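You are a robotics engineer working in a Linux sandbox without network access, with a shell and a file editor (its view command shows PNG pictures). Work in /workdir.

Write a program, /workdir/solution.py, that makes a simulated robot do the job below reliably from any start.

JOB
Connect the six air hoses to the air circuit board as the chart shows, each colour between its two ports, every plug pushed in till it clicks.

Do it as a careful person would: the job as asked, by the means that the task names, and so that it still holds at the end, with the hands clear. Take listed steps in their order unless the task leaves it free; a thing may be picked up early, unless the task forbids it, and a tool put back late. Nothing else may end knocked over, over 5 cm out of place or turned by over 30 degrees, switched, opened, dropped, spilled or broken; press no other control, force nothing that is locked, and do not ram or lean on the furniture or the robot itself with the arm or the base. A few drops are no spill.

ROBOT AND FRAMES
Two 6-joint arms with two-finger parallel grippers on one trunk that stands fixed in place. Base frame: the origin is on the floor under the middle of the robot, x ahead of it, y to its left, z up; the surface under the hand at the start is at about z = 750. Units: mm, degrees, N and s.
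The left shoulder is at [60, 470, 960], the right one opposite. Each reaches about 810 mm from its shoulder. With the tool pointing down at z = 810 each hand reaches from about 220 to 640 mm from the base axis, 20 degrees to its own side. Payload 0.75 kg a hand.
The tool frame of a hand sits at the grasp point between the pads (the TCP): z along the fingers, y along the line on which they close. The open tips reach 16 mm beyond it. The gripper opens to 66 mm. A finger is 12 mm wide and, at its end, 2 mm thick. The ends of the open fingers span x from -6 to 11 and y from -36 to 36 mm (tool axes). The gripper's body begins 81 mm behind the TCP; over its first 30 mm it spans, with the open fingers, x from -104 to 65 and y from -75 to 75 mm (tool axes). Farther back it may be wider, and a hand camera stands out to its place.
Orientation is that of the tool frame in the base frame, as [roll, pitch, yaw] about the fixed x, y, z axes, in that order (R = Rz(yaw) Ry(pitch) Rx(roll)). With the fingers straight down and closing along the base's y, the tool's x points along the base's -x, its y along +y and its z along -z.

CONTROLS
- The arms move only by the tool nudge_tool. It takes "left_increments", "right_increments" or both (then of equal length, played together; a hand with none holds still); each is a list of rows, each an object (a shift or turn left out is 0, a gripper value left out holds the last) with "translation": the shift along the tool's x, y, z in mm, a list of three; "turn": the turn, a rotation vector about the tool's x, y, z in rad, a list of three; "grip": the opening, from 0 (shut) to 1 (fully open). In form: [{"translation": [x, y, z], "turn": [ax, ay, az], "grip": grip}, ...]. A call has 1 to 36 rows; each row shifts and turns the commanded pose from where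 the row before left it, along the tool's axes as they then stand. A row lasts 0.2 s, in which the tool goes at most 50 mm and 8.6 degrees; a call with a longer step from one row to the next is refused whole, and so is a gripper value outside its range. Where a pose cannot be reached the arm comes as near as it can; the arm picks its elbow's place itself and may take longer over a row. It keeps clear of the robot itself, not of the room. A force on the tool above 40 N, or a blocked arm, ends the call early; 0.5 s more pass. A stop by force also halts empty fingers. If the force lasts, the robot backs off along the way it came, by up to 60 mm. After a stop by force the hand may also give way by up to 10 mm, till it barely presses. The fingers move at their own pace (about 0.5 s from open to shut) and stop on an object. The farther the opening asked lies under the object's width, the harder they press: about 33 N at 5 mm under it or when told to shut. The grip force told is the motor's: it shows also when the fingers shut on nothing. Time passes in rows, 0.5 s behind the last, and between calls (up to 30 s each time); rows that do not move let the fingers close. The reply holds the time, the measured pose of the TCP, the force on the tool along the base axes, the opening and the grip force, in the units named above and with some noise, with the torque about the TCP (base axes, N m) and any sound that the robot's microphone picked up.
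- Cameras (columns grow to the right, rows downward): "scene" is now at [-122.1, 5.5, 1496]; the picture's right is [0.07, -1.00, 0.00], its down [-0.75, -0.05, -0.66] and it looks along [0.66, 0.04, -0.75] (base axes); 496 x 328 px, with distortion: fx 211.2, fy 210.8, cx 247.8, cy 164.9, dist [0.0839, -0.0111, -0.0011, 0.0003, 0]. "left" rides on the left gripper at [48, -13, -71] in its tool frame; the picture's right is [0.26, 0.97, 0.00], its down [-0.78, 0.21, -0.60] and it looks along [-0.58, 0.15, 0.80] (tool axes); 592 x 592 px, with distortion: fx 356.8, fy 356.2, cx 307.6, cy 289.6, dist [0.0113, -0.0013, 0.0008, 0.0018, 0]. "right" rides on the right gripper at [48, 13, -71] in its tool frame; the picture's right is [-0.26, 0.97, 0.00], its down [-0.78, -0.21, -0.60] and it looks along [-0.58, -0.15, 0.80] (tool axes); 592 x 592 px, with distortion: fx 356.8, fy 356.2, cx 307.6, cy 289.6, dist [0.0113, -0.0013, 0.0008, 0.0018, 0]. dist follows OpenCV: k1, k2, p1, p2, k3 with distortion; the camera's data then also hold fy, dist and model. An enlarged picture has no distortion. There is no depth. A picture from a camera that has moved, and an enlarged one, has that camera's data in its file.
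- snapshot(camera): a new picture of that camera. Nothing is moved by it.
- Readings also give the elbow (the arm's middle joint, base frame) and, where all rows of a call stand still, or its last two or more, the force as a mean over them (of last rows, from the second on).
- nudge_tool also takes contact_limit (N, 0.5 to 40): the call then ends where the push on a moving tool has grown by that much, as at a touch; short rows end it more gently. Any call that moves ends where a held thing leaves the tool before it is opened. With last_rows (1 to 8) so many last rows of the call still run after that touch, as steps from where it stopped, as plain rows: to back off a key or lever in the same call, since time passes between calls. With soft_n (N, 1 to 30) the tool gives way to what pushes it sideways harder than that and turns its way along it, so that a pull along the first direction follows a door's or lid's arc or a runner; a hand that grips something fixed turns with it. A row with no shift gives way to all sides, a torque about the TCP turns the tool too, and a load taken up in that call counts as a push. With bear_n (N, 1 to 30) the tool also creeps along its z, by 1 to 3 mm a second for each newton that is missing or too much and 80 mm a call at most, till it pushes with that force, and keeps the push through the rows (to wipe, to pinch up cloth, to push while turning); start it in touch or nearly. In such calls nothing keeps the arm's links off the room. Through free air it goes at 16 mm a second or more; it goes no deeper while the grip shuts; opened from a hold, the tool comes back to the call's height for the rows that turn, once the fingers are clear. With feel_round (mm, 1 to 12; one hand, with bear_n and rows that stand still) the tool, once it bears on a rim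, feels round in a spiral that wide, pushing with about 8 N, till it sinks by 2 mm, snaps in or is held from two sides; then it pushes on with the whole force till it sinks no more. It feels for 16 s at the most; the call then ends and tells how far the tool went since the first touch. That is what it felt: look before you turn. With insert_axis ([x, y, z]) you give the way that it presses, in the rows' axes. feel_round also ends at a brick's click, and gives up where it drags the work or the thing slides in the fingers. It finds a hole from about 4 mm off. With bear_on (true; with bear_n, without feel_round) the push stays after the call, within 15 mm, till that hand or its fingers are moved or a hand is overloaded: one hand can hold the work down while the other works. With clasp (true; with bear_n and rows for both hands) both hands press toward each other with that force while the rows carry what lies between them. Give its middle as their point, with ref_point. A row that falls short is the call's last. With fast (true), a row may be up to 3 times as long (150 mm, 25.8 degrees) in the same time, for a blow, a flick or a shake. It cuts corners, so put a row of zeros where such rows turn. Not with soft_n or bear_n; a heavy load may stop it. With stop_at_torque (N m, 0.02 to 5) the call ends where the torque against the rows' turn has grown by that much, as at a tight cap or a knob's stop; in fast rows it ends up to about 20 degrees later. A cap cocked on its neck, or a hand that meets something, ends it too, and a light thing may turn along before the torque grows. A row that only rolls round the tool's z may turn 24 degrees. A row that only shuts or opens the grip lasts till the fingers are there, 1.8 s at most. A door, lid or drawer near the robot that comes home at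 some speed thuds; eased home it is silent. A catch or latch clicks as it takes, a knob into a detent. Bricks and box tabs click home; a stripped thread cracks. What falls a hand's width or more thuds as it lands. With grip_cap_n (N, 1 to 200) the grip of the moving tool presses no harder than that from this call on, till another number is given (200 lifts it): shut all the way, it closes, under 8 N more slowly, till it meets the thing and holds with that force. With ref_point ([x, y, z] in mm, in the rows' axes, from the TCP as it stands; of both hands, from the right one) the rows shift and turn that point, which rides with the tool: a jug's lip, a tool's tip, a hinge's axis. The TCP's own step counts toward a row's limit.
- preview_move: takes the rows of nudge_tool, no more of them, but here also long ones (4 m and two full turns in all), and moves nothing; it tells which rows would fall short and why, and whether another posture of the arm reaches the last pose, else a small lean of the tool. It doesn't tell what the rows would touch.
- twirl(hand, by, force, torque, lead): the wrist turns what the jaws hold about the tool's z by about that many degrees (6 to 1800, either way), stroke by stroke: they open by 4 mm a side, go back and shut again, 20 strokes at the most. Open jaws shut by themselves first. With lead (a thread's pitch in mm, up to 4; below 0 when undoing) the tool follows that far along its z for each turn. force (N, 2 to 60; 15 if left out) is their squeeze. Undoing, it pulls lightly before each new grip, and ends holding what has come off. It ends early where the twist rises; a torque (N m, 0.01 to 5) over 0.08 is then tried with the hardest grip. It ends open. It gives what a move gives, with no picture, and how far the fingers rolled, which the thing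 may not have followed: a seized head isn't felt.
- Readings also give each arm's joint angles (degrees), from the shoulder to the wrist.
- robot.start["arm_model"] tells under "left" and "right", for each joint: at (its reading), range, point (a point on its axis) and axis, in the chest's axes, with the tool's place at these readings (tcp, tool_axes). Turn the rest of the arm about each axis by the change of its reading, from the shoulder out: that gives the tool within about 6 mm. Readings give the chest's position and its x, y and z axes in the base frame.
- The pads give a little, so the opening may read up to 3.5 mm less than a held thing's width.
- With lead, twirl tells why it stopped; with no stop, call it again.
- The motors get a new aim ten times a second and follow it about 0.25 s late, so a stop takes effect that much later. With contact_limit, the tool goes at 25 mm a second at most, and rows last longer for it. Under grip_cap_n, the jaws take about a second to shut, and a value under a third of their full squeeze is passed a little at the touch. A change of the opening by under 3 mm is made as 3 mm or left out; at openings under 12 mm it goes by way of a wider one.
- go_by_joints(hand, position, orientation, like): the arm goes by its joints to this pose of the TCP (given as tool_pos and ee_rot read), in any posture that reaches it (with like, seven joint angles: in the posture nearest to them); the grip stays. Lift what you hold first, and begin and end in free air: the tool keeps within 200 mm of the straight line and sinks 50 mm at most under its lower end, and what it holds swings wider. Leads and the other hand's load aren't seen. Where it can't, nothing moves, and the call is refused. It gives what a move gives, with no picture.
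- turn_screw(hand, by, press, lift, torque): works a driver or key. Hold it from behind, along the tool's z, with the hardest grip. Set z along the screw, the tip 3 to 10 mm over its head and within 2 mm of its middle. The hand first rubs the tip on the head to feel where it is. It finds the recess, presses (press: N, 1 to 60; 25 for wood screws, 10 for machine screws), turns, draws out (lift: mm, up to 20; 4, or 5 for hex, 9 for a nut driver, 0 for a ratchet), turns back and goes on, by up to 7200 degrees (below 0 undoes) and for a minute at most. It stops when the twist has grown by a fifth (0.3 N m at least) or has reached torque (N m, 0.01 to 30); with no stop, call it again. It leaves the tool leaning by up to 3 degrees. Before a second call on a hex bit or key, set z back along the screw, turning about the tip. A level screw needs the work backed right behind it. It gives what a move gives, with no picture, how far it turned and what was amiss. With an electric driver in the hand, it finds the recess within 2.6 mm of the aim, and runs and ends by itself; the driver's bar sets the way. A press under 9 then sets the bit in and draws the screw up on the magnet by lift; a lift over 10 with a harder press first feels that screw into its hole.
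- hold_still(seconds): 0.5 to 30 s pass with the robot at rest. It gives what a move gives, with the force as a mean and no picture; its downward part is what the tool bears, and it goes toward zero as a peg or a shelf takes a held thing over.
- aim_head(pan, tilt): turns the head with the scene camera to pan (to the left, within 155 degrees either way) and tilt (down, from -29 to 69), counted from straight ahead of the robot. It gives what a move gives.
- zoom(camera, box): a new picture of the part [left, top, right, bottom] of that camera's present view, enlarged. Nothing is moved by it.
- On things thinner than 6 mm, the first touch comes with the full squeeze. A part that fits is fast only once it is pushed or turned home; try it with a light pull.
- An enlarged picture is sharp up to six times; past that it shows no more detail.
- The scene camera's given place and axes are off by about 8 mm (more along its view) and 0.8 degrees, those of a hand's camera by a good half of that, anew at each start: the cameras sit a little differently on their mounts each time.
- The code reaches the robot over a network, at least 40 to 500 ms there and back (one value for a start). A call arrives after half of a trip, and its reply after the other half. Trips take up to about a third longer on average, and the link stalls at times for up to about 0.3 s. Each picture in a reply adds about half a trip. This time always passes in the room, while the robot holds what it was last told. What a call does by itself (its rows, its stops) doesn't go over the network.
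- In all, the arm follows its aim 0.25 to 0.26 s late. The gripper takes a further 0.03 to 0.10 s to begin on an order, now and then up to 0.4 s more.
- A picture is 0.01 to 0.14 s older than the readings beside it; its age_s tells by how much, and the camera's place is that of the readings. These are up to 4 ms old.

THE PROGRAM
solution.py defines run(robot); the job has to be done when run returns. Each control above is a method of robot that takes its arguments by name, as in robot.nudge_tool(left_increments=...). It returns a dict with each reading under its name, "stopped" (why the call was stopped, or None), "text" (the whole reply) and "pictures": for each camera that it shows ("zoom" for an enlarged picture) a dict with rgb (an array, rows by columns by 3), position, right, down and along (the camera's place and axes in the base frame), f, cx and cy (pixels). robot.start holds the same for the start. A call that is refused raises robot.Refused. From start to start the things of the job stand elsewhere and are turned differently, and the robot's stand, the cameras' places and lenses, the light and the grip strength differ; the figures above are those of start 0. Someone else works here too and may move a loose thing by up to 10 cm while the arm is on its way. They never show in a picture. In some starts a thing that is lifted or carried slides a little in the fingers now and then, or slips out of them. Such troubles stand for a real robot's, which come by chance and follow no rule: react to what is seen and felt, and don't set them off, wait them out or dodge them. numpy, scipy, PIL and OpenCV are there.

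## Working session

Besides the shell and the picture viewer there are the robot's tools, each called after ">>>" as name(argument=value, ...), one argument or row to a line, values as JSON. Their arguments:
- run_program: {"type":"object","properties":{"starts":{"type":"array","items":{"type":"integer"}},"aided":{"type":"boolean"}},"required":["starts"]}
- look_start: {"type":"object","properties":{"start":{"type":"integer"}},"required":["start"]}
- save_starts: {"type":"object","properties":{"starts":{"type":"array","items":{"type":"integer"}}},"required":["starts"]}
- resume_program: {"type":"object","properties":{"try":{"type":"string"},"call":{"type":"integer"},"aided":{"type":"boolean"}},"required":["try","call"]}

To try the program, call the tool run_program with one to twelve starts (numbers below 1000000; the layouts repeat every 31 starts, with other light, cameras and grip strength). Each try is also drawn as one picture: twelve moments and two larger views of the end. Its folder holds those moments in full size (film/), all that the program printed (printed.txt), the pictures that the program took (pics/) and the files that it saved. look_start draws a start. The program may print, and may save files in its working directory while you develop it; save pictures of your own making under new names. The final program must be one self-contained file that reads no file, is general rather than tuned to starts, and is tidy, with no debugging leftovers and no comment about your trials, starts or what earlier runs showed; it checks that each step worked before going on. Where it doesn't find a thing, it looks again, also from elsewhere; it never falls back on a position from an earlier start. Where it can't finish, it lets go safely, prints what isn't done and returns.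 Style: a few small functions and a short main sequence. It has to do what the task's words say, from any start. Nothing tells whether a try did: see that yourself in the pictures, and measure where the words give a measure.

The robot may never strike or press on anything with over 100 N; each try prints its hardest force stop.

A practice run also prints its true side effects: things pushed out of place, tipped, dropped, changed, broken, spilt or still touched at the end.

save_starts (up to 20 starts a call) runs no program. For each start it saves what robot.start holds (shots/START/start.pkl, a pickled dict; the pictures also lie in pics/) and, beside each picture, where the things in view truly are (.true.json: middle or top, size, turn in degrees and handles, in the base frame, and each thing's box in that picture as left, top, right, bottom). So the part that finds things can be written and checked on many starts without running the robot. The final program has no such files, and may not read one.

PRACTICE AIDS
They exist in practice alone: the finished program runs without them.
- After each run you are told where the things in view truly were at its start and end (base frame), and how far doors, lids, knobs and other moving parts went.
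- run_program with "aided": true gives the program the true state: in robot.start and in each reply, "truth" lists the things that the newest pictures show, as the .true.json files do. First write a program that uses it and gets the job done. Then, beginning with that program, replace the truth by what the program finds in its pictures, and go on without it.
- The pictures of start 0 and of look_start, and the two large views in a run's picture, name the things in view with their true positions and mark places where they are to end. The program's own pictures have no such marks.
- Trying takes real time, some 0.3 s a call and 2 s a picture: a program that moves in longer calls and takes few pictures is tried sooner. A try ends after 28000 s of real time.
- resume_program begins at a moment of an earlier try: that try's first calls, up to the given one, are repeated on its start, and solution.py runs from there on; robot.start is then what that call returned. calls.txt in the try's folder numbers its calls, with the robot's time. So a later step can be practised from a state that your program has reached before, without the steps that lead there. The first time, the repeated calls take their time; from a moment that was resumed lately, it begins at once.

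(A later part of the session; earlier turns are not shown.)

```bash
cd /workdir && cat src/a_geom.py src/b_view.py src/c_board.py src/d_arm.py
```

```text
import collections
import contextlib
import itertools
from functools import cached_property

import cv2
import numpy as np
from scipy.optimize import least_squares, linear_sum_assignment
from scipy.spatial.transform import Rotation

TABLE_Z = 750.0

# The board's frame: origin amid the port mouths, x into the ports, y to the left, z up.
PORT_Y = np.array([255, 201, 159, 117, 63, 21, -33, -75, -117, -159, -213, -255.0])
PORTS = np.outer(PORT_Y, (0, 1, 0))
PORT_NAMES = "G 1 2 3 IN OUT X P A B UP DOWN".split()
PORT_HEIGHT = 42.0
BLOCKS = ((0, 0, (0.5, 0.4, 0.33)), (1, 3, (0.5, 0.75, 1.1)), (4, 5, (0.45, 1.1, 0.7)),
          (6, 9, (1.0, 0.85, 0.75)), (10, 11, (1.7, 0.4, 0.3)))
FACE_X, TOP_Z = 12.0, 21.0


# ---------------------------------------------------------------- geometry

def rot(axes, degrees):
    return Rotation.from_euler(axes, degrees, degrees=True).as_matrix()


def frame(turn=np.eye(3), place=(0, 0, 0)):
    pose = np.tile(np.eye(4), np.shape(turn)[:-2] + (1, 1))
    pose[..., :3, :3], pose[..., :3, 3] = turn, place
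    return pose


def shift(x=0.0, y=0.0, z=0.0):
    return frame(place=(x, y, z))


def twist(six):
    """The pose given by three shifts (mm) and a rotation vector (degrees)."""
    return frame(Rotation.from_rotvec(six[..., 3:], degrees=True).as_matrix(), six[..., :3])


def untwist(pose):
    return np.r_[pose[:3, 3], Rotation.from_matrix(pose[:3, :3]).as_rotvec(degrees=True)]


def apply(pose, points):
    return np.asarray(points, float) @ pose[:3, :3].T + pose[:3, 3]


def grid(xs, ys, zs):
    """All combinations of the coordinates; an axis given as one number is dropped."""
    return np.stack(np.meshgrid(xs, ys, zs, indexing="ij"), -1).squeeze()


def heading(pose):
    return np.degrees(np.arctan2(pose[1, 0], pose[0, 0]))


def wrap(degrees):
    return (degrees + 180) % 360 - 180


inv, norm = np.linalg.inv, np.linalg.norm
DOWN = np.diag([-1.0, 1.0, -1.0])


def tool_turn(tilt, roll=0.0, yaw=0.0):
    """The hand's turn with its fingers down, tipped forward by `tilt` and leaning to the right by `roll`."""
    return rot("z", yaw) @ rot("x", roll) @ rot("y", -tilt) @ DOWN


# ---------------------------------------------------------------- pictures

class View:
    """A picture with its camera's pose; colours are given relative to the mat's."""

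    def __init__(self, picture, mat=None):
        axes = np.array([picture[k] for k in ("right", "down", "along")]).T
        self.pose = frame(Rotation.from_matrix(axes).as_matrix(), picture["position"])
        self.focal = np.array([picture["f"], picture.get("fy", picture["f"])])
        self.centre = np.array([picture["cx"], picture["cy"]])
        self.dist = picture.get("dist", np.zeros(5))
        self.rgb = picture["rgb"].astype(np.float32) + 6
        self.mat = self.mat_colour() if mat is None else mat
        self.rgb /= self.mat.astype(np.float32)

    def mat_colour(self):
        red, green, blue = cv2.blur(self.rgb, (5, 5)).reshape(-1, 3).T
        bluish = (red < 0.9 * green) & (red > 0.62 * green) & (blue > 1.07 * green) \
            & (blue < 1.42 * green) & (green > 60)
        return np.median(self.rgb.reshape(-1, 3)[bluish], axis=0)

    @cached_property
    def shares(self):
        return shares(self.rgb)

    def project(self, points):
        local = (points - self.pose[:3, 3]) @ self.pose[:3, :3]
        x, y = np.moveaxis(local[..., :2] / np.maximum(local[..., 2:], 1e-3), -1, 0)
        k1, k2, p1, p2, _ = self.dist
        r2 = np.minimum(x * x + y * y, 4)
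        gain = 1 + k1 * r2 + k2 * r2 * r2 + 2 * (p1 * y + p2 * x)
        return np.stack([x * gain + p2 * r2, y * gain + p1 * r2], -1) * self.focal + self.centre

    def at(self, pixels):
        """Colours at a table of pixels; zero outside the picture."""
        return cv2.remap(self.rgb, np.clip(pixels, -9, 9999).astype(np.float32), None, cv2.INTER_LINEAR)

    def colours(self, points):
        return self.at(self.project(points))


def brassiness(rgb):
    return np.maximum(rgb[..., :2].min(-1) - rgb[..., 2], 0) / (rgb.sum(-1) + 0.1)


def chroma(rgb):
    """Colour without brightness; the mat and all outside the picture are at zero."""
    return (rgb - rgb.mean(-1, keepdims=True)) / (rgb.sum(-1, keepdims=True) + 0.1)


def peak(values, index):
    """The place of a maximum between its neighbours in a row of values."""
    before, top, after = values[index - 1:index + 2]
    return index + 0.5 * (before - after) / min(before - 2 * top + after, -1e-9)


def solve(residuals, start, spread, scale):
    """Robust least squares that keeps within about `spread` of zero where the data say nothing."""
    def both(x):
        misses = residuals(x) / scale
        return np.r_[np.sign(misses) * np.sqrt(np.log1p(misses ** 2)), x / spread]
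    return least_squares(both, start, x_scale=spread, method="lm", max_nfev=120).x


# ---------------------------------------------------------------- the board

def match_blocks(view, guess, reach):
    """The board's pose from the row of coloured blocks, and how well it matches."""
    step, (half_x, half_y) = 3.0, (45, 300)
    xs, ys = (np.arange(-half, half + 1, step) for half in (half_x, half_y))
    model = np.ones((len(xs), len(ys), 3), np.float32)
    for first, last, colour in BLOCKS:
        model[np.ix_(abs(xs) < 34, (ys < PORT_Y[first] + 24) & (ys > PORT_Y[last] - 24))] = colour
    best = (-1, guess)
    for yaw in np.arange(-12, 13, 1.5):
        pose = guess @ frame(rot("z", yaw))
        seen = view.colours(apply(pose, grid(np.arange(-half_x - reach, half_x + reach + 1, step) + 12,
                                             np.arange(-half_y - reach, half_y + reach + 1, step), TOP_Z)))
        scores = cv2.matchTemplate(chroma(seen), chroma(model), cv2.TM_CCORR_NORMED)
        _, score, _, (col, row) = cv2.minMaxLoc(scores)
        if score > best[0]:
            best = (score, pose @ shift(row * step - reach, col * step - reach))
    return best[1], best[0]


def find_mouths(view, board, reach):
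    """The empty mouths that show within `reach` of the row of ports, as points in the board's frame."""
    step = 0.25
    across = np.arange(-5.25, 5.3, step)
    ring = np.clip(np.hypot(*np.meshgrid(across, across)) - 3.3, 0, 1).astype(np.float32)
    plane = grid(0, *(np.arange(-half, half, step) for half in (265 + reach, 6 + reach)))
    brass = brassiness(view.colours(apply(board, plane)))
    scores = cv2.matchTemplate(brass, ring, cv2.TM_CCOEFF) / (ring.size * ring.var())
    scores = np.clip(scores / 0.06, 0, 1) * cv2.matchTemplate(brass, ring, cv2.TM_CCOEFF_NORMED)
    tops = (scores > 0.72) & (scores == cv2.dilate(scores, np.ones((41, 41))))
    return in_line(np.array([plane[0, 0] + (0, peak(scores[:, col], row) * step + 5.25, peak(scores[row], col) * step + 5.25)
                             for row, col in np.argwhere(tops[1:-1, 1:-1]) + 1]).reshape(-1, 3))


def in_line(mouths):
    """The largest set of these points that lie in one nearly level row."""
    rows = [abs(np.cross(mouths - first, last - first)[:, 0]) < 2 * norm(last - first)
            for first, last in itertools.combinations(mouths, 2) if abs(last - first)[2] < 0.25 * norm(last - first)]
    return mouths[max(rows, key=sum)] if rows else mouths[np.argsort(abs(mouths[:, 2]))[:1]]


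def name_mouths(view, board, mouths):
    """Which ports these mouths are, told by their spacing and by their blocks' colours."""
    around = np.array([(FACE_X, y, z) for y in (-17, -13, 13, 17) for z in (-4, 2, 8)])
    faces = chroma(np.median(view.colours(apply(board, mouths[:, None] + around)), axis=1))
    blocks = chroma(np.array([c for first, last, c in BLOCKS for _ in range(first, last + 1)]))
    unlike = np.minimum(norm(faces[:, None] - blocks, axis=-1) / 0.06, 3) ** 2

    def cost(ports):
        stretch, slide = np.polyfit(PORT_Y[ports], mouths[:, 1], 1)
        misses = mouths[:, 1] - slide - stretch * PORT_Y[ports]
        return (misses @ misses / 4 + ((stretch - 1) / 0.12) ** 2 + unlike[range(len(ports)), ports].sum()
                + (np.mean(mouths[:, 1] - PORT_Y[ports]) / 30) ** 2)
    return min((list(ports)[::-1] for ports in itertools.combinations(range(12), len(mouths))), key=cost)


def sight_ports(view, board, reach):
    """The empty ports that show near their places: their points in the base frame and their pixels."""
    mouths = find_mouths(view, board, reach)
    gaps = norm(mouths[:, None] - PORTS, axis=-1)
    near = gaps.min(1, initial=99) < reach
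    return apply(board, PORTS[gaps[near].argmin(1)]), view.project(apply(board, mouths[near]))


def fit_board(views, board):
    """The board's pose from the ports in these views."""
    seen = [(view, *sight_ports(view, board, 19)) for view in views]

    def moved(x):
        return board @ twist(np.r_[x[:2], 0, 0, 0, x[2]])

    def misses(x):
        return np.concatenate([view.project(apply(moved(x) @ inv(board), points)) - pixels
                               for view, points, pixels in seen]).ravel()
    return moved(solve(misses, np.zeros(3), np.array([50, 50, 5]), 4))


# ---------------------------------------------------------------- the arms

TOOL_ON_WRIST = rot("y", -90) @ DOWN
# By how many degrees its aim has to lead each joint when it turns back and forth.
LEADS = np.array([(-0.2, -2.1, -0.55, -0.2, -0.2, -0.2), (0.2, 0.5, 0.5, 0.2, 0.2, 0.2)])
EASY = np.array([(-130, -30, 50, -90, 25, -150), (130, 85, 140, 90, 110, 150)])
MARGIN = np.array([20, 15, 25, 60, 15, 22])            # beyond the easy range of each joint
STIFFNESS = np.array([2.6, 4, 5, 0.8, 1.5, 0.3])       # N m per degree
ERROR_SPREAD = np.array([2, 2, 2, 2, 2, 2, 12, 12, 4, 4, 4, 4, 0.4, 0.4, 0.4])


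class Arm:
    """Moves one hand to true poses: it allows for joint friction and for the readings' error."""

    def __init__(self, robot, side):
        self.robot, self.side, self.sign = robot, side, 1 if side == "left" else -1
        model = robot.start["arm_model"][side]
        points = np.array(model["point"] + [model["tcp"]])[[1, 3, 5, 7]]
        self.shoulder = points[0] + robot.start["chest position"]
        self.upper, self.fore, self.hand = norm(np.diff(points, axis=0), axis=1)
        self.error = np.zeros(15)       # of the six joints, the shoulder's place and the camera's mount
        self.leads, self.clicked = LEADS.copy(), False
        self.take_readings(robot.start)
        self.command = self.motor_pose(self.q + LEADS.mean(0))
        self.mount = inv(self.read) @ View(robot.start["pictures"][side], np.ones(3)).pose
        self.sightings = []

    def motor_pose(self, q):
        forearm = rot("ZY", (q[0], q[1] + q[2] - 90))
        wrist = self.shoulder + rot("ZY", q[:2])[:, 2] * self.upper + forearm[:, 0] * self.fore
        turn = forearm @ rot("XYX", q[3:]) @ TOOL_ON_WRIST
        return frame(turn, wrist + turn[:, 2] * self.hand)

    def motor_angles(self, pose):
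        reach = pose[..., :3, 3] - pose[..., :3, 2] * self.hand - self.shoulder
        x, y, z = np.moveaxis(reach, -1, 0)
        cosine = (x * x + y * y + z * z - self.upper ** 2 - self.fore ** 2) / (2 * self.upper * self.fore)
        elbow = np.arccos(np.clip(cosine, -1, 1))
        lean = np.arctan2(np.hypot(x, y), z) - np.arctan2(self.fore * np.sin(elbow),
                                                          self.upper + self.fore * np.cos(elbow))
        swing, lean, elbow = np.degrees([np.arctan2(y, x), lean, elbow])
        wrist = inv(rot("ZY", np.stack([swing, lean + elbow - 90], -1))) @ pose[..., :3, :3] @ TOOL_ON_WRIST.T
        return np.concatenate([np.stack([swing, lean, elbow], -1),
                               Rotation.from_matrix(wrist).as_euler("XYX", degrees=True)], -1)

    def true_pose(self, q, error):
        return shift(*error[6:9]) @ self.motor_pose(q + error[:6])

    def angles(self, pose):
        return self.motor_angles(shift(*-self.error[6:9]) @ pose) - self.error[:6]

    @property
    def pose(self):
        return self.true_pose(self.q, self.error)

    def strain(self, pose):
        """Zero where the arm holds this pose with ease, 1 or more where it cannot."""
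        q = self.angles(pose)
        return (np.maximum(np.maximum(EASY[0] - q, q - EASY[1]) / MARGIN, 0) ** 2).sum(-1)

    def take_readings(self, reply):
        self.reply, self.joints = reply, reply[self.side + "_joint angles"]
        self.read = frame(rot("xyz", reply[self.side + "_ee_rot"]), reply[self.side + "_tool_pos"])
        self.q = self.motor_angles(self.read)
        self.width = reply[self.side + "_gripper_width"]
        self.clicked = ("snap" in reply["text"] or self.clicked) and "pop" not in reply["text"]

    def rows(self, commands):
        """The rows that take the commanded pose through these joint angles."""
        rows, poses = [], [self.command, *map(self.motor_pose, commands)]
        for start, goal in itertools.pairwise(poses):
            step = untwist(inv(start) @ goal)
            count = int(max(norm(step[:3]) / 48, norm(step[3:]) / 8.4)) + 1
            for k in range(count):
                along = twist(np.r_[0, 0, 0, step[3:] * k / count])[:3, :3]
                rows.append({"translation": (step[:3] @ along / count).tolist(),
                             "turn": np.radians(step[3:] / count).tolist()})
        return rows

    def play(self, rows):
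        """Tells whether these rows went without a stop."""
        for first in range(0, len(rows), 36):
            self.take_readings(self.robot.nudge_tool(**{self.side + "_increments": rows[first:first + 36]}))
            if self.reply["stopped"] or "short" in self.reply["text"]:
                note("STOP", self.side, [l[:150] for l in self.reply["text"].split("\n") if "stopped" in l or "short" in l])
                self.reset()
                return False
        return True

    def send(self, commands, grip=None):
        """Plays these commanded joint angles; tells whether that went without a stop."""
        rows = self.rows(commands)
        if grip is not None:
            rows[0]["grip"] = grip
        if not self.play(rows):
            return False
        self.command = self.motor_pose(commands[-1])
        if norm((self.command - self.read)[:3, 3]) > 55:       # so far off, the robot would drop the aim itself
            self.reset()
        return True

    def reset(self):
        """Gives the motors a known aim at the place where the arm is."""
        command = self.motor_pose(self.q + self.leads.mean(0))
        angles = Rotation.from_matrix(command[:3, :3]).as_euler("xyz", degrees=True)
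        self.command = self.read
        with contextlib.suppress(self.robot.Refused):
            self.take_readings(self.robot.go_by_joints(hand=self.side, position=command[:3, 3].tolist(),
                                                       orientation=angles.tolist(), like=self.joints))
            self.command = command

    def follow(self, path, grip=None, free=True, extra=0.0):
        """Goes through these joint angles, leading each joint; in free air it learns the leads."""
        forth = np.clip(np.diff([self.q, *path], axis=0) / 0.08 + 0.5, 0, 1)
        done = self.send(path + self.leads[0] * (1 - forth) + self.leads[1] * forth + extra, grip)
        if done and free:
            learnt = 0.5 * np.array([1 - forth[-1], forth[-1]]) * np.clip(path[-1] - self.q, -1, 1)
            self.leads = np.clip(self.leads + learnt, LEADS - 1.5, LEADS + 1.5)
        return done

    def yielding(self, hold, *force):
        """The angles by which the joints give way when the held plug presses with this force, in its own axes."""
        plug = self.pose @ hold
        shifts = [(inv(plug) @ self.true_pose(self.q + turn, self.error) @ hold)[:len(force), 3]
                  for turn in 0.01 * np.eye(6)]
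        return np.dot(shifts, force) / np.radians(0.01) / 1000 / STIFFNESS

    def rest(self, extra=0.0):
        """Holds still, with no joint about to move."""
        return self.send([self.q + self.leads.mean(0) + extra])

    def grip(self, opening):
        """Opens or shuts the fingers, again where a stop has halted them."""
        return any(self.play([{"grip": opening}]) for _ in range(3))

    def move(self, goal, pace=30.0, grip=None, free=True):
        """Takes the TCP along a straight line; the hand spins the way that its wrist allows."""
        start, first, last = self.pose, self.q, self.angles(goal)
        count = int(max(norm(goal[:3, 3] - start[:3, 3]) / pace, abs(last - first)[3:].max() * 4 / pace)) + 1
        path = []
        for part in np.arange(1, count + 1) / count:
            q = first + (last - first) * part
            between = self.true_pose(q, self.error)
            between[:3, 3] = start[:3, 3] + (goal - start)[:3, 3] * part
            path.append(np.r_[self.angles(between)[:3], q[3:]])
        return self.follow(np.array(path), grip, free)

    def camera(self, q, error):
        return self.true_pose(q, error) @ self.mount @ twist(error[9:])

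    def look(self):
        view = View(self.robot.snapshot(camera=self.side)["pictures"][self.side])
        self.told = view.pose
        self.q = self.motor_angles(self.told @ inv(self.mount))
        view.pose = self.camera(self.q, self.error)
        return view

    def look_close(self, view, point, size):
        """An enlarged part of the view that was just taken, round a point."""
        middle = view.project(point)
        box = np.r_[middle - size / 2, middle + size / 2]
        close = View(self.robot.zoom(camera=self.side, box=box.tolist())["pictures"]["zoom"], view.mat)
        close.pose[:3, :3] = view.pose[:3, :3] @ self.told[:3, :3].T @ close.pose[:3, :3]
        close.pose[:3, 3] = view.pose[:3, 3]
        return close

    def calibrate(self, view, points, pixels, in_hand=False):
        """Fits the arm's errors to all sightings of known points, most closely to this new one, if it fits in."""
        sightings = [*self.sightings, (None if in_hand else self.q, points, pixels)]

        def misses(error):
            found = []
            for q, points, pixels in sightings:
                view.pose = self.mount @ twist(error[9:]) if q is None else self.camera(q, error)
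                found.append((view.project(points) - pixels).ravel())
            return np.concatenate([*found[:-1], 3 * found[-1]])
        before = misses(self.error)[-pixels.size:] / 3
        error = least_squares(lambda e: np.r_[misses(e) / 1.5, e / ERROR_SPREAD], self.error).x
        fits = len(points) > 0 and abs(misses(error)).max() < 9
        note("cal", self.side, len(points), abs(before).max(initial=0).round(1), abs(misses(error)).max(initial=0).round(1), fits)
        if fits:
            self.sightings, self.error = sightings, error
        view.pose = self.camera(self.q, self.error)
        return fits


FINGERTIP = (8, 0, 15.3)        # the lowest corner, with the hand tipped forward
FINGER_END = np.array([(8, 33, 15.3), (-4, 33, 15.3), (-10, 33, -5), (14, 42, -5)])


def finger_corners(view, mount):
    """The near corners of both open fingertips: points in the tool's frame, pixels, and how well they show."""
    view.pose, found = mount, []
    for outline in (FINGER_END, FINGER_END * (1, -1, 1)):
        pixels = view.project(outline)
        wedge = cv2.fillPoly(np.ones((51, 51), np.float32), [np.int32((pixels - pixels[0] + 25) * 16)], 0, shift=4)
        blue = view.at(pixels[0] + grid(np.arange(-75, 76), np.arange(-75, 76), 0)[..., 1::-1])[..., 2]
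        _, score, _, at = cv2.minMaxLoc(cv2.matchTemplate(blue.clip(0.45, 0.75), wedge, cv2.TM_CCOEFF_NORMED))
        found.append((outline[0], pixels[0] + at - 50, score))
    return map(np.array, zip(*found))
```

```bash
cd /workdir && cat src/e_plug.py src/f_table.py
```

```text
# ---------------------------------------------------------------- the plugs
# A plug's frame: origin at its tip, x along it toward the tip.

PAINT = {"black": (0.52, 0.4, 0.34), "yellow": (2.29, 1.56, 0.38), "blue": (0.53, 0.73, 1.16),
         "green": (0.62, 1.06, 0.54), "red": (1.75, 0.41, 0.37), "orange": (2.14, 0.9, 0.31),
         "brass": (1.05, 0.68, 0.3), "white": (2.3, 1.8, 1.45), "mat": (1.0, 1.0, 1.0), "shade": (0.5, 0.5, 0.5)}
COLOURS = list(PAINT)[:6]
PLUG_RADIUS = 6.0
BODY = (-28, 0, 0)


def shares(rgb):
    """How far each pixel looks like each of the paints, from 0 to 1."""
    def looks(colour):
        return np.concatenate([chroma(colour), 0.09 * np.log(colour.sum(-1, keepdims=True) + 0.01)], -1)
    seen = looks(rgb)
    likes = np.stack([np.exp(-((seen - paint) ** 2).sum(-1) / 0.07 ** 2)
                      for paint in looks(np.array(list(PAINT.values()), np.float32))], -1)
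    return np.minimum(1.3 * likes / (likes.sum(-1, keepdims=True) + 0.01), 1)


def facing(poses, view):
    """These plug poses, rolled so that their z points toward the camera."""
    poses = np.array(poses)
    side = np.cross(view.pose[:3, 3] - poses[..., :3, 3], poses[..., :3, 0])
    poses[..., :3, 1] = side / norm(side, axis=-1, keepdims=True)
    poses[..., :3, 2] = np.cross(poses[..., :3, 0], poses[..., :3, 1])
    return poses


def patch(xs, ys, radius=0.0):
    points = grid(xs, ys, 0.0).reshape(-1, 3)
    points[:, 2] = np.sqrt(np.maximum(radius ** 2 - points[:, 1] ** 2, 0))
    return points


def arcs(x, radius, first, last, count):
    """Points round a plug on both sides, at angles counted from the side that faces the camera."""
    angles = np.radians(np.outer((1, -1), np.linspace(first, last, count)).ravel())
    return np.c_[np.full(2 * count, x), radius * np.sin(angles), radius * np.cos(angles)]


# Patches on and beside a plug, each rated by its shares of the plug's colour, brass and mat, plus a constant.
PLUG_LOOKS = ((patch(np.arange(-37, -19, 3.4), (-4.8, -2.4, 0, 2.4, 4.8), 6), (1, 0, 0, 0)),
              (patch(np.arange(-37, -19, 3.4), (-9, -7.2, 7.2, 9)), (-1.3, 0, 0, 1)),
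              (patch((-18, -15.5, -13), (-4.5, -2, 2, 4.5), 6), (-0.1, 1, 0, 0.1)),
              (patch((-49, -45, -41), (-1, 1), 2), (0.6, 0, 0, 0.4)),
              (patch((-48, -44), (-6.5, -5, 5, 6.5)), (-0.8, -0.3, 0, 1)),
              (patch((-9, -6, -3), (-5, -3.5, 0, 3.5, 5)), (-0.6, -0.8, 0, 1)),
              (patch((-40, -25, -10, 5), (-18, -13, 13, 18)), (0, 0, 0.9, 0.1)))
HELD_LOOKS = ((patch(np.arange(-37, -19, 3.4), (-3.5, 0, 3.5), 6), (1, 0, 0, 0)),
              (arcs(-38.5, 5.2, 80, 150, 5), (1, 0, 0, 0)),
              (arcs(-38, 7.2, 110, 150, 5), (-0.9, 0, 0, 1)),
              (patch((-46, -44), (-1.5, 1.5), 2.9), (0.7, 0, 0, 0.3)),
              (patch((-47, -45), (-5, -4, 4, 5)), (-0.7, 0, 0, 1)),
              (patch((-22, -20.5), (-3, 0, 3), 6), (0.7, 0, 0, 0.3)),
              (patch((-17.5, -15.5, -13.5), (-3, 0, 3), 6), (-0.25, 0.7, 0, 0.3)))


def plug_scores(view, colour, poses, looks=PLUG_LOOKS):
    """How well a plug of this colour at each of the poses explains the picture, up to 1."""
    layers = np.dstack([view.shares[..., [COLOURS.index(colour), 6]], view.shares[..., 8:].sum(-1).clip(0, 1)])
    poses, scores = facing(poses, view), 1
    for points, weights in looks:
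        pixels = view.project(points @ poses[:, :3, :3].transpose(0, 2, 1) + poses[:, None, :3, 3])
        seen = cv2.remap(layers, pixels.astype(np.float32), None, cv2.INTER_LINEAR).mean(1)
        scores = scores * np.maximum(seen @ weights[:3] + weights[3], 0.01)
    return scores


def climb(score, pose, steps, rounds):
    """Tries all combinations of these shifts and turns about a plug's middle, in ever finer steps."""
    for _ in range(rounds):
        moves = np.array(list(itertools.product(*[(-2 * s, -s, 0, s, 2 * s) if s else (0,) for s in steps])))
        poses = pose @ shift(-23) @ twist(moves) @ shift(23)
        scores = score(poses)
        pose, steps = poses[scores.argmax()], np.divide(steps, 2)
    return pose, scores.max()


def find_plugs(view, colour, xs, ys):
    """The plugs of this colour that lie on the table within these bounds, with their scores."""
    plane = grid(np.arange(*xs, 2.0), np.arange(*ys, 2.0), TABLE_Z + PLUG_RADIUS)
    own = cv2.remap(view.shares[..., COLOURS.index(colour)], view.project(plane).astype(np.float32), None, 1)
    thick = cv2.GaussianBlur(own, (0, 0), 2) - cv2.GaussianBlur(own, (0, 0), 6)
    turns = np.array([frame(rot("z", yaw)) @ shift(x) for yaw in range(0, 360, 12) for x in (24, 29, 34)])
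    found = []
    for middle in plane[(thick > 0.25) & (thick == cv2.dilate(thick, np.ones((7, 7))))]:
        poses = shift(*middle) @ turns
        pose = poses[plug_scores(view, colour, poses).argmax()]
        found.append(climb(lambda tried: plug_scores(view, colour, tried), pose, (2, 1.5, 0, 0, 0, 6), 3))
    return [(pose, score) for pose, score in found if score > 0.1]


def plug_outline():
    """Points on the edges of a plug that is seen from behind, and the directions of these edges."""
    rings = np.vstack([arcs(-37.4, 6, 95, 145, 9), arcs(-19, 6, 4, 68, 9), arcs(-12, 6, 4, 68, 9)])
    sides = np.vstack([patch(np.linspace(-36, -20, 8), (-6, 6))]
                      + [patch([x], (-r, r)) for x, r in ((-45.5, 2.98), (-44.5, 3.15), (-43.5, 3.32))])
    return np.vstack([rings, sides]), np.vstack([np.cross((1, 0, 0), rings) / 6, 0 * sides + (1, 0, 0)])


def trace_edges(view, pose, spread):
    """Moves a plug's pose, by about `spread` at most, till its outline lies on the picture's edges."""
    points, tangents = plug_outline()
    scale = view.focal[0] / norm(apply(pose, (-25, 0, 0)) - view.pose[:3, 3])
    change = np.zeros(6)

    def outline(x, nudge=0.0):
        return view.project(apply(facing(pose @ shift(-27) @ twist(x) @ shift(27), view), points + nudge * tangents))
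    for reach in (1.5, 1.0, 0.6):
        pixels = outline(change)
        normals = (outline(change, 0.1) - pixels)[:, ::-1] * (1, -1)
        normals *= scale / norm(normals, axis=1, keepdims=True)
        offsets = np.arange(-reach, reach + 0.01, 0.05)
        seen = cv2.GaussianBlur(view.at(pixels[:, None] + offsets[:, None] * normals[:, None]), (9, 1), 2)
        slopes = norm(np.gradient(seen, axis=1), axis=-1) / (norm(seen, axis=-1).mean(1, keepdims=True) + 0.3)
        best = (slopes * np.exp(-0.5 * (offsets / reach) ** 2)).argmax(1)
        trust = np.clip(slopes[range(len(best)), best] / 0.03, 0, 1) * (abs(offsets[best]) < reach - 0.1)

        def misses(x):
            return trust * (((outline(x) - pixels) * normals).sum(1) / scale ** 2 - offsets[best])
        change = solve(misses, change, spread, reach / 5)
    return pose @ shift(-27) @ twist(change) @ shift(27), np.mean((abs(misses(change)) < 0.15) & (trust > 0.5))


# ---------------------------------------------------------------- the table

MAT_BOUNDS = np.array([(150, 620), (-520, 520)])
LOOSE_DEPTH = 6.0       # of a plug that is in its port but has not clicked
Job = collections.namedtuple("Job", "arms board chart seated failed close_views")
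End = collections.namedtuple("End", "colour plug score port")


def park(arm):
    arm.move(frame(DOWN, (330, 400 * arm.sign, 1100)), pace=45)
    arm.reset()


def enlarge(robot, scene, points):
    pixels = scene.project(points.reshape(-1, 3))
    box = [*pixels.min(0).tolist(), *pixels.max(0).tolist()]
    return View(robot.zoom(camera="scene", box=box)["pictures"]["zoom"], scene.mat)


def survey(robot):
    """The scene camera's view and six enlarged parts of it that cover the mat, the farther ones last."""
    scene = View(robot.snapshot(camera="scene")["pictures"]["scene"])
    return scene, [enlarge(robot, scene, grid((x - 130, x + 130), (y - 180, y + 180), TABLE_Z + PLUG_RADIUS))
                   for x in (290, 490) for y in (320, 0, -320)]


def read_chart(robot, scene, board):
    """Each colour's two ports, from the lines that run down from the ports' names on the chart; or None."""
    plane = grid(0, np.arange(330, -330, -1.0), np.arange(130, 290, 2.0))
    plane[..., 0] = 130 + 0.55 * plane[..., 2]
    plane = apply(board, plane)
    seen = cv2.blur(enlarge(robot, scene, plane).colours(plane), (7, 2)) + 0.01
    ink = 1 - seen / np.minimum(np.roll(seen, 7, axis=0), np.roll(seen, -7, axis=0))
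    combs = np.int32(np.arange(230, 430)[:, None, None] - np.outer(np.arange(0.6, 0.86, 0.004), PORT_Y)).reshape(-1, 12)
    scores = np.sqrt(ink.max(-1).clip(0))[combs].prod(1)
    comb, row = np.unravel_index(scores.argmax(), scores.shape)
    lines = ink[combs[comb], row]
    paints = np.repeat([1 - np.divide(PAINT[colour], PAINT["white"]) for colour in COLOURS], 2, axis=0)
    likeness = paints @ lines.T / np.outer(norm(paints, axis=1), norm(lines, axis=1))
    slots, ports = linear_sum_assignment(-likeness)
    note("chart", lines.max(1).min().round(2), likeness[slots, ports].min().round(3), np.sort(ports.reshape(6, 2)).ravel())
    if lines.max(1).min() > 0.2 and likeness[slots, ports].min() > 0.9:
        return dict(zip(COLOURS, ports.reshape(6, 2).tolist()))


def find_board(robot):
    """The board's pose and the chart, looked for with the head at several angles if need be."""
    for pan, tilt in ((0, 52), (0, 46), (8, 50), (-8, 50)):
        robot.aim_head(pan=pan, tilt=tilt)
        scene, views = survey(robot)
        board = fit_board(views[3:], match_blocks(scene, shift(550, 0, TABLE_Z + PORT_HEIGHT), 150)[0])
        note("board", board[:3, 3], heading(board), len(open_ports(views, board)))
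        if len(open_ports(views, board)) >= 8 and (chart := read_chart(robot, scene, board)):
            return board, chart
    return None, None


def open_ports(views, board):
    return {int(norm(mouth - PORTS, axis=1).argmin()) for view in views[3:] for mouth in find_mouths(view, board, 6)
            if norm(mouth - PORTS, axis=1).min() < 6}


def plug_in_port(views, colour, mouth):
    """The pose of the plug that is in this port, home or not; or None."""
    pose, score = max((climb(lambda tried: plug_scores(view, colour, tried, HELD_LOOKS), mouth @ shift(LOOSE_DEPTH),
                             (2, 1.2, 0, 0, 0, 0), 2) for view in views), key=lambda found: found[1])
    return mouth @ shift((inv(mouth) @ pose)[0, 3]) if score > 0.03 else None


def loose_plugs(views, colour, board):
    """The plugs of this colour that lie before the board, each as the view that shows it best has it."""
    found = sorted((plug for view in views for plug in find_plugs(view, colour, *MAT_BOUNDS)), key=lambda plug: -plug[1])
    bodies = [apply(inv(board) @ pose, BODY) for pose, _ in found]
    return [(pose, score) for rank, ((pose, score), body) in enumerate(zip(found, bodies))
            if score > 0.15 and body[0] < -8 and all(norm(body - better) > 20 for better in bodies[:rank])]


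def open_ends(job, views):
    """The plugs that show and are not home, once for each port that they could go to."""
    ends = []
    for colour, ports in job.chart.items():
        inside = {port: plug_in_port(views[3:6], colour, job.board @ shift(*PORTS[port]))
                  for port in set(ports) - job.seated}
        ends += [End(colour, pose, 0.3, port) for port, pose in inside.items() if pose is not None]
        ends += [End(colour, pose, score, port) for pose, score in (loose_plugs(views, colour, job.board) if inside else ())
                 for port in inside if inside[port] is None or len(inside) == 1]
    return ends


def map_paints(views):
    """The shares of the six colours on the mat, seen from above in steps of a millimetre."""
    plane = grid(*(np.arange(*bounds) for bounds in MAT_BOUNDS), TABLE_Z + 3)
    return np.max([cv2.remap(view.shares[..., :6], view.project(plane).astype(np.float32), None, cv2.INTER_LINEAR)
                   for view in views], axis=0)


def on_map(layers, points):
    rows, cols = np.int32(points[:, :2] - MAT_BOUNDS[:, 0]).clip(0, np.array(layers.shape[:2]) - 1).T
    return layers[rows, cols]


def search_by_hand(arms):
    """Views of the mat from both hands, also of the strip that the robot hides from its head."""
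    views = []
    for arm in arms:
        for x, y in ((390, 330), (390, 110), (250, 60), (250, 220), (250, 380)):
            arm.move(frame(DOWN, (x, y * arm.sign, 900)), pace=45, grip=1)
            views.append(arm.look())
        park(arm)
    return views


def calibrate_at_board(arm, board):
    """Learns an arm's errors from four views of the ports and of its own fingertips."""
    sign, pictures = arm.sign, []
    for place, turn in (((-190, 100 * sign, 100), (30, 0, 0)), ((-130, 170 * sign, 120), (15, 0, 0)),
                        ((-100, 40 * sign, 50), (35, -20 * sign, 0)), ((-80, 220 * sign, 45), (25, 0, -20 * sign))):
        arm.move(board @ frame(tool_turn(*turn), place), grip=1)
        view = arm.look()
        pictures.append(view.rgb)
        if arm.sightings:
            arm.calibrate(view, *sight_ports(view, board, 19))
        elif 4 <= len(mouths := find_mouths(view, board, 70)) <= 12:
            ports = name_mouths(view, board, mouths)
            arm.calibrate(view, apply(board, PORTS[ports]), view.project(apply(board, mouths)))
    view.rgb = np.max(pictures, axis=0)
    points, pixels, scores = finger_corners(view, arm.mount)
    note("fingers", scores * 100)
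    arm.calibrate(view, points[scores > 0.6], pixels[scores > 0.6], in_hand=True)
    note(arm.error)
    park(arm)
    return len(arm.sightings) >= 3
```

```bash
cd /workdir && cat src/g_plan.py src/h_act.py src/i_job.py
```

```text
# ---------------------------------------------------------------- the plan

ROLLS = np.array([0, -10, 10, -20, 20, -30, 30])
LEANS = frame(rot("x", ROLLS[:, None]))
FINGER_POINTS = [(2 + x * (6 - z / 6), 22 - z / 3, z) for x in (-1, 1) for z in range(10, -71, -10)]
BODY_POINTS = [(20, 75, -81), (-20, 75, -81), (65, 30, -81), (55, 28, -58), (-104, 25, -81)]
HAND_POINTS = np.array([(x, side * y, z) for x, y, z in FINGER_POINTS + BODY_POINTS for side in (1, -1)])
FINGER_ROOM = patch(range(-42, -11, 2), [*range(-19, -8, 2), *range(9, 20, 2)])
BACK = 20.0     # how far behind a plug's body the fingers come down and go up
REVERSED = shift(-27) @ frame(rot("z", 180)) @ shift(27)
Step = collections.namedtuple("Step", "cost colour plug port arm lean hold via goal aside")


def hold_for(tilt):
    """A plug's pose in a hand that has taken it by its body, tipped by `tilt`, the fingertips on the table."""
    hand = frame(tool_turn(tilt))
    hand[2, 3] = -PLUG_RADIUS - apply(hand, FINGERTIP)[2]
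    pad = apply(hand, (2, 0, 0))
    hand[0, 3] = -27 - pad[0] - pad[2] * np.tan(np.radians(tilt))
    return inv(hand)


def obstacles(job, arm, hand):
    """Boxes, as pose and half sizes, round the robot's base plate, the board and the plugs in it."""
    misread = (hand - arm.motor_pose(arm.angles(hand)))[0, 3]
    return [(shift(max(misread, arm.error[6]), 0, 800), (180, 600, 50)), (job.board @ shift(80), (85, 295, 27)),
            (job.board @ shift(80, 205), (70, 95, 82)),
            *((job.board @ shift(-20, PORT_Y[port]), (28, 9, 9)) for port in job.seated)]


def best_lean(arm, plug, hold, boxes, offsets=np.eye(4)):
    """The easiest lean in which to hold a plug at this pose, after its cost for the joints and for hindrances."""
    hands = plug @ LEANS[:, None] @ offsets @ inv(hold)
    points = HAND_POINTS @ hands[..., :3, :3].swapaxes(-1, -2) + hands[..., None, :3, 3]
    depths = np.max([(half - abs(apply(inv(pose), points))).min(-1).max((1, 2)) for pose, half in boxes], axis=0)
    costs = 10 * arm.strain(hands[:, 0]) + (depths.clip(0) / 5) ** 2 + (ROLLS / 16) ** 2
    return costs.min(), LEANS[costs.argmin()]


def crowding(paints, colour, plug):
    """The cost of other hoses that lie where the fingers take a plug."""
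    others = np.delete(on_map(paints, apply(plug, FINGER_ROOM)), COLOURS.index(colour), axis=1)
    return min(20 * others.max(1).mean(), 4)


def free_spot(paints, colour, mouth, side, distances):
    """The least crowded of some places before a port where a plug can be laid down."""
    spots = [mouth @ frame(rot("z", 75 * side), (-distance, y * side, PLUG_RADIUS - PORT_HEIGHT))
             for distance in distances for y in (20, -15, 55)]
    return min(spots, key=lambda spot: int(crowding(paints, colour, spot)))


def steps_for(job, paints, colour, plug, port):
    """The ways to bring a plug to its port, or to lay it down before it so that an arm can."""
    other = sum(job.chart[colour]) - port
    side, mouth = np.sign(PORT_Y[port] - PORT_Y[other]), job.board @ shift(*PORTS[port])
    first = other not in job.seated
    aside = free_spot(paints, colour, mouth, side, (200, 225, 250) if first else (175, 150))
    # A first end goes sideways before it goes forward, so that the other end keeps clear of the loops.
    via = mouth @ shift(np.clip((inv(mouth) @ plug)[0, 3], -240, -70), 40 * side, 40) if first else None
    least, most = (-200, 200) if first else (-60, 300)       # any other turn would put a loop in the hose
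    ways = ((mouth, np.eye(4), 0), (aside, np.eye(4), 8), (aside, REVERSED, 9))
    for arm, tilt, (goal, flip, cost) in itertools.product(job.arms, (15, 25, 35), ways):
        hold = hold_for(tilt) @ flip
        swing, *_, spin = arm.angles(plug @ inv(hold)) - arm.angles(goal @ inv(hold))
        bend = side * (swing - spin + heading(inv(mouth) @ goal))
        if least < bend < most and abs(untwist(inv(plug) @ goal)).max() > 25 * (goal is aside):
            boxes = obstacles(job, arm, plug @ inv(hold))
            at_plug, lean = best_lean(arm, plug, hold, boxes, np.array([np.eye(4), shift(-BACK, 0, 17)]))
            at_goal, goal_lean = best_lean(arm, goal, hold, boxes)
            cost += at_plug + at_goal + abs(tilt - 25) / 20 + crowding(paints, colour, plug)
            if first:
                later, _ = best_lean(job.arms[int(side < 0)], job.board @ shift(*PORTS[other]), hold_for(25), boxes)
                cost += min(later, 3) + 5 * (bend < -30)
            if goal is mouth:
                yield Step(cost, colour, plug, port, arm, lean, hold, via, mouth @ goal_lean, aside)
            else:
                yield Step(cost, colour, plug, port, arm, lean, hold, None, None, aside @ goal_lean)


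def in_the_way(job, end, colour):
    """Whether a plug lies where the loop of another hose is to hang."""
    x, y, _ = apply(inv(job.board) @ end.plug, BODY)
    low, high = sorted(PORT_Y[job.chart[colour]])
    return end.colour != colour and x > -160 and low - 25 < y < high + 25


def waiting(job, paints, ends, end):
    """How long a plug can wait: hoses are finished one by one, from the board outward and from the top down."""
    counts = {colour: len(job.seated & set(ports)) for colour, ports in job.chart.items()}
    blocked = any(in_the_way(job, other, end.colour) for other in ends)
    blocking = max((1, 8, 0)[count] * in_the_way(job, end, colour) for colour, count in counts.items())
    if counts[end.colour]:
        return 35 * blocked
    bodies = np.array([apply(other.plug, BODY) for other in ends if other.colour == end.colour])
    shown = paints[..., [counts[colour] > 0 or colour == end.colour for colour in COLOURS]].sum(-1) > 0.3
    covered = len(set(on_map(cv2.connectedComponents(np.uint8(shown))[1], bodies))) > 1
    gap = -apply(inv(job.board), bodies)[:, 0].max()
    return 15 + min(gap / 10, 17) + 15 * covered + 8 * blocked - 3 * blocking


def repetition(step, earlier):
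    """The cost of trying again what has failed."""
    if step.colour != earlier.colour or norm((step.plug - earlier.plug)[:3, 3]) > 20:
        return 0
    return 3 + (step.arm is earlier.arm) * (1 + np.allclose(step.hold, earlier.hold))


def plan(job, paints, ends):
    """The best next step for these plugs, if there is one."""
    rated = []
    for end in ends:
        wait = waiting(job, paints, ends, end) - 3 * end.score
        rated += [(step.cost + wait + sum(repetition(step, earlier) for earlier in job.failed), step)
                  for step in steps_for(job, paints, end.colour, end.plug, end.port) if step.cost < 40]
    note("waits", {e.colour + str(round(e.plug[1, 3])): round(waiting(job, paints, ends, e)) for e in ends})
    return min(rated, key=lambda pair: pair[0], default=(0, None))[1]


# ---------------------------------------------------------------- taking and plugging in

OPENING = 0.36
PECKS = [(0, 0), *(2.2 * rot("z", angle)[:2, 0] for angle in (90, 330, 210, 30, 150, 270))]
WIGGLES = ((0, 0), (0, 0), (0, 0.8), (0.8, 0), (-0.8, 0), (0, -0.8), (0, 0.8), (0, 0))


def holding(arm):
    return 8.5 < arm.width < 13.5


def creep(arm, goal):
    return arm.move(goal, pace=15 if norm((goal - arm.pose)[:3, 3]) > 8 else 1.5)


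def over(step, plug, height, back=0.0):
    """The hand's pose at this height over its grasp of a plug."""
    return plug @ step.lean @ shift(-back, 0, height) @ inv(step.hold)


def sight_plug(step, close_views):
    """The pose of a step's plug as the hand's camera sees it from close by; None where it isn't as planned."""
    step.arm.move(over(step, step.plug, 50))
    close_views.append(step.arm.look())
    x, y, _ = apply(step.plug, BODY)
    found = find_plugs(close_views[-1], step.colour, (x - 45, x + 45), (y - 45, y + 45))
    note("look", *[(untwist(inv(step.plug) @ p)[[0, 1, 5]], int(100 * s)) for p, s in found])
    plug, _ = max(found, key=lambda candidate: candidate[1], default=(None, 0))
    if plug is not None and abs(untwist(inv(step.plug) @ plug)).max() < 25:
        close_views.clear()
        return plug


def pick(step, plug):
    """Takes a plug from the mat; the fingers come down shut, so that no hose gets between them."""
    arm, plug = step.arm, plug @ shift(-2)
    arm.move(over(step, plug, 45, BACK), grip=0)
    reached = all(creep(arm, over(step, plug, *place)) for place in ((28, BACK), (18, BACK), (17, 0)))
    if not (arm.grip(OPENING) and reached and creep(arm, over(step, plug, 12))):
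        return False
    for height in range(6, -15, -4):
        arm.move(over(step, plug, height), pace=3, free=False)
        if (arm.pose - over(step, plug, height))[2, 3] > max(3, height + 5):
            break
    note("down", height, (inv(over(step, plug, 0) @ step.hold) @ arm.pose @ step.hold)[:3, 3], arm.reply[arm.side + "_force"])
    arm.move(shift(z=-1) @ arm.pose, free=False)
    arm.grip(0)
    note("width", arm.width)
    for place in ((14, 0), (20, BACK), (75, BACK)) if holding(arm) else ():
        arm.move(over(step, plug, *place), pace=15)
    return holding(arm)


def withdraw(arm, hold, line):
    """Draws the held plug straight out of its port."""
    for force in (6, 12, 16, 20):
        if (inv(line) @ arm.pose @ hold)[0, 3] > 0:
            press(arm, hold, line, -2, -force)
    arm.move(line @ shift(-22) @ inv(hold), pace=8, free=False)


def take_from_port(step):
    """Takes a plug that is in its port but hasn't clicked, and draws it out; tells whether it is held."""
    arm = step.arm
    for height in (40, 25, 15, 7, 0):
        creep(arm, over(step, step.plug, height))
    arm.grip(0)
    note("from port", arm.width)
    if holding(arm):
        withdraw(arm, step.hold, step.plug @ shift(-LOOSE_DEPTH) @ step.lean)
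    return holding(arm)


def measure_hold(arm, view, colour, hold):
    """The plug's pose in the hand, or None where it doesn't show or can't be plugged in as it is held."""
    close = arm.look_close(view, apply(arm.pose @ hold, (-27, 0, 0)), 190)
    close.pose = inv(arm.pose) @ close.pose
    spread = np.array([5, 2, 5, 1, 10, 5])
    rough, score = climb(lambda tried: plug_scores(close, colour, tried, HELD_LOOKS), hold, (2, 0.7, 1.5, 0, 7, 0), 4)
    found, _ = max((trace_edges(close, start, spread) for start in (hold, rough)), key=lambda fit: fit[1])
    found, agreement = trace_edges(close, found, spread)
    note("held", untwist(inv(hold) @ found)[[0, 1, 2, 4, 5]], round(score, 2), round(agreement, 2), pic=(close, found))
    firm = apply(inv(found), FINGERTIP)[2] < -3 and inv(found)[0, 3] < -22
    return found if agreement > 0.33 and firm else None


def press(arm, hold, line, advance, force):
    """Moves the held plug on along a line, with this force behind it."""
    depth = (inv(line) @ arm.pose @ hold)[0, 3]
    arm.follow([arm.angles(line @ shift(depth + advance) @ inv(hold))], free=False, extra=arm.yielding(hold, force))


def enter(arm, hold, line):
    """Brings the tip up to the mouth along this line and presses lightly; tells whether it went in."""
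    for gap in (19, 14, 10, 6.5, 4):
        creep(arm, line @ shift(-gap) @ inv(hold))
    arm.clicked = False
    trace = [(inv(line) @ arm.pose @ hold)[:3, 3]]
    for force in (0, 2, 4, 6, 8, 10, 10):
        depth, *across = (inv(line) @ arm.pose @ hold)[:3, 3]
        press(arm, hold, line @ shift(0, *np.multiply(across, depth > 0.5)), 1.5, force)
        trace.append((inv(line) @ arm.pose @ hold)[:3, 3])
    note("enter", trace[0], trace[3], trace[-1])
    return (inv(line) @ arm.pose @ hold)[0, 3] > 2


def push_home(arm, hold):
    """Pushes ever harder, easing the plug straight in between, till it clicks; tells whether it is fast."""
    line, trace = arm.pose @ hold, []
    for force, wiggle in zip((16, 18, 20, 22, 24, 26, 28, 31), WIGGLES):
        arm.rest(arm.yielding(hold, force, 0, 1))
        trace.append("%d:%.1f,%.1f" % (force, *(inv(line) @ arm.pose @ hold)[:3:2, 3]))
        if arm.clicked or (inv(line) @ arm.pose @ hold)[0, 3] > 9:
            break
        press(arm, hold, line @ shift(0, *wiggle), 0.5, 8)
    arm.rest()
    home = arm.pose @ hold
    arm.rest(arm.yielding(hold, -6))
    note("push", *trace, arm.clicked, "pull", (inv(home) @ arm.pose @ hold)[0, 3].round(1))
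    fast = arm.clicked and (inv(home) @ arm.pose @ hold)[0, 3] > -2
    if fast:
        arm.rest(arm.yielding(hold, 12))
        arm.rest()
    return fast


def plug_in(step, board):
    """Sights the port and the held plug from close by and plugs it in; tells whether it is home."""
    arm, hold = step.arm, step.hold
    if step.via is not None:
        arm.move(step.via @ inv(hold))
    for pecks in (PECKS[:2], PECKS[:4], PECKS[:1] + PECKS[4:]):
        turn = (step.goal @ inv(hold))[:3, :3]
        arm.move(frame(turn, step.goal[:3, 3] - turn @ (0, -22 * arm.sign, 70)))
        view = arm.look()
        arm.calibrate(view, *sight_ports(view, board, 8))
        if not holding(arm) or (hold := measure_hold(arm, view, step.colour, hold)) is None:
            return False
        arm.move(step.goal @ shift(-27, 0, 20) @ inv(hold))
        for across in pecks:
            line = shift(z=0.6) @ step.goal @ shift(0, *across)
            entered = holding(arm) and enter(arm, hold, line)
            if entered and push_home(arm, hold):
                return True
            withdraw(arm, hold, line)
            if entered or not holding(arm):
                break
    return False


def lay_down(step):
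    """Lays the held plug on the mat before its port."""
    for height in (70, 3):
        step.arm.move(shift(z=height) @ step.aside @ inv(step.hold), pace=20, free=False)


def let_go(arm):
    arm.grip(OPENING)
    arm.move(arm.pose @ shift(z=-25), pace=15, free=False)
    arm.move(shift(z=80) @ arm.pose)
    park(arm)


def carry_out(job, step):
    """Takes a plug to its port, or else lays it down; tells whether it is home."""
    step.arm.move(shift(z=80) @ over(step, step.plug, 50), pace=45, grip=OPENING)
    if step.plug[2, 3] > TABLE_Z + PORT_HEIGHT / 2:
        held = take_from_port(step)
    else:
        held = (plug := sight_plug(step, job.close_views)) is not None and pick(step, plug)
    home = held and step.goal is not None and plug_in(step, job.board)
    if holding(step.arm) and not home:
        lay_down(step)
    let_go(step.arm)
    return home


# ---------------------------------------------------------------- the job

def next_step(robot, job):
    """Looks at the table, strikes off ports that show open and plans a step; None where none is left or found."""
    views = survey(robot)[1]
    job.seated.difference_update(open_ports(views, job.board))
    if len(job.seated) == len(PORTS):
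        return None
    paints, ends = map_paints(views), open_ends(job, views + job.close_views)
    begun = {colour for colour, ports in job.chart.items() if len(job.seated & set(ports)) == 1}
    step = plan(job, paints, ends)
    if step is None or begun - {end.colour for end in ends}:
        note("search", step and step.cost)
        step = plan(job, paints, open_ends(job, views + search_by_hand(job.arms)))
    note_step(robot, step, job)
    return step


def run(robot):
    arms = [Arm(robot, side) for side in ("left", "right")]
    for arm in arms:
        park(arm)
    board, chart = find_board(robot)
    if board is None or not all(calibrate_at_board(arm, board) or calibrate_at_board(arm, board) for arm in arms):
        print("Not done: no hose is connected, as the board or its chart could not be made out.")
        return
    job = Job(arms, board, chart, set(), [], [])
    for _ in range(30):
        step = next_step(robot, job)
        if step is None:
            break
        if carry_out(job, step):
            job.seated.add(step.port)
        else:
            job.failed.append(step)
    left = [name for port, name in enumerate(PORT_NAMES) if port not in job.seated]
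    print("Not done: no plug has clicked in " + ", ".join(left) if left else "All six hoses are connected.")
```

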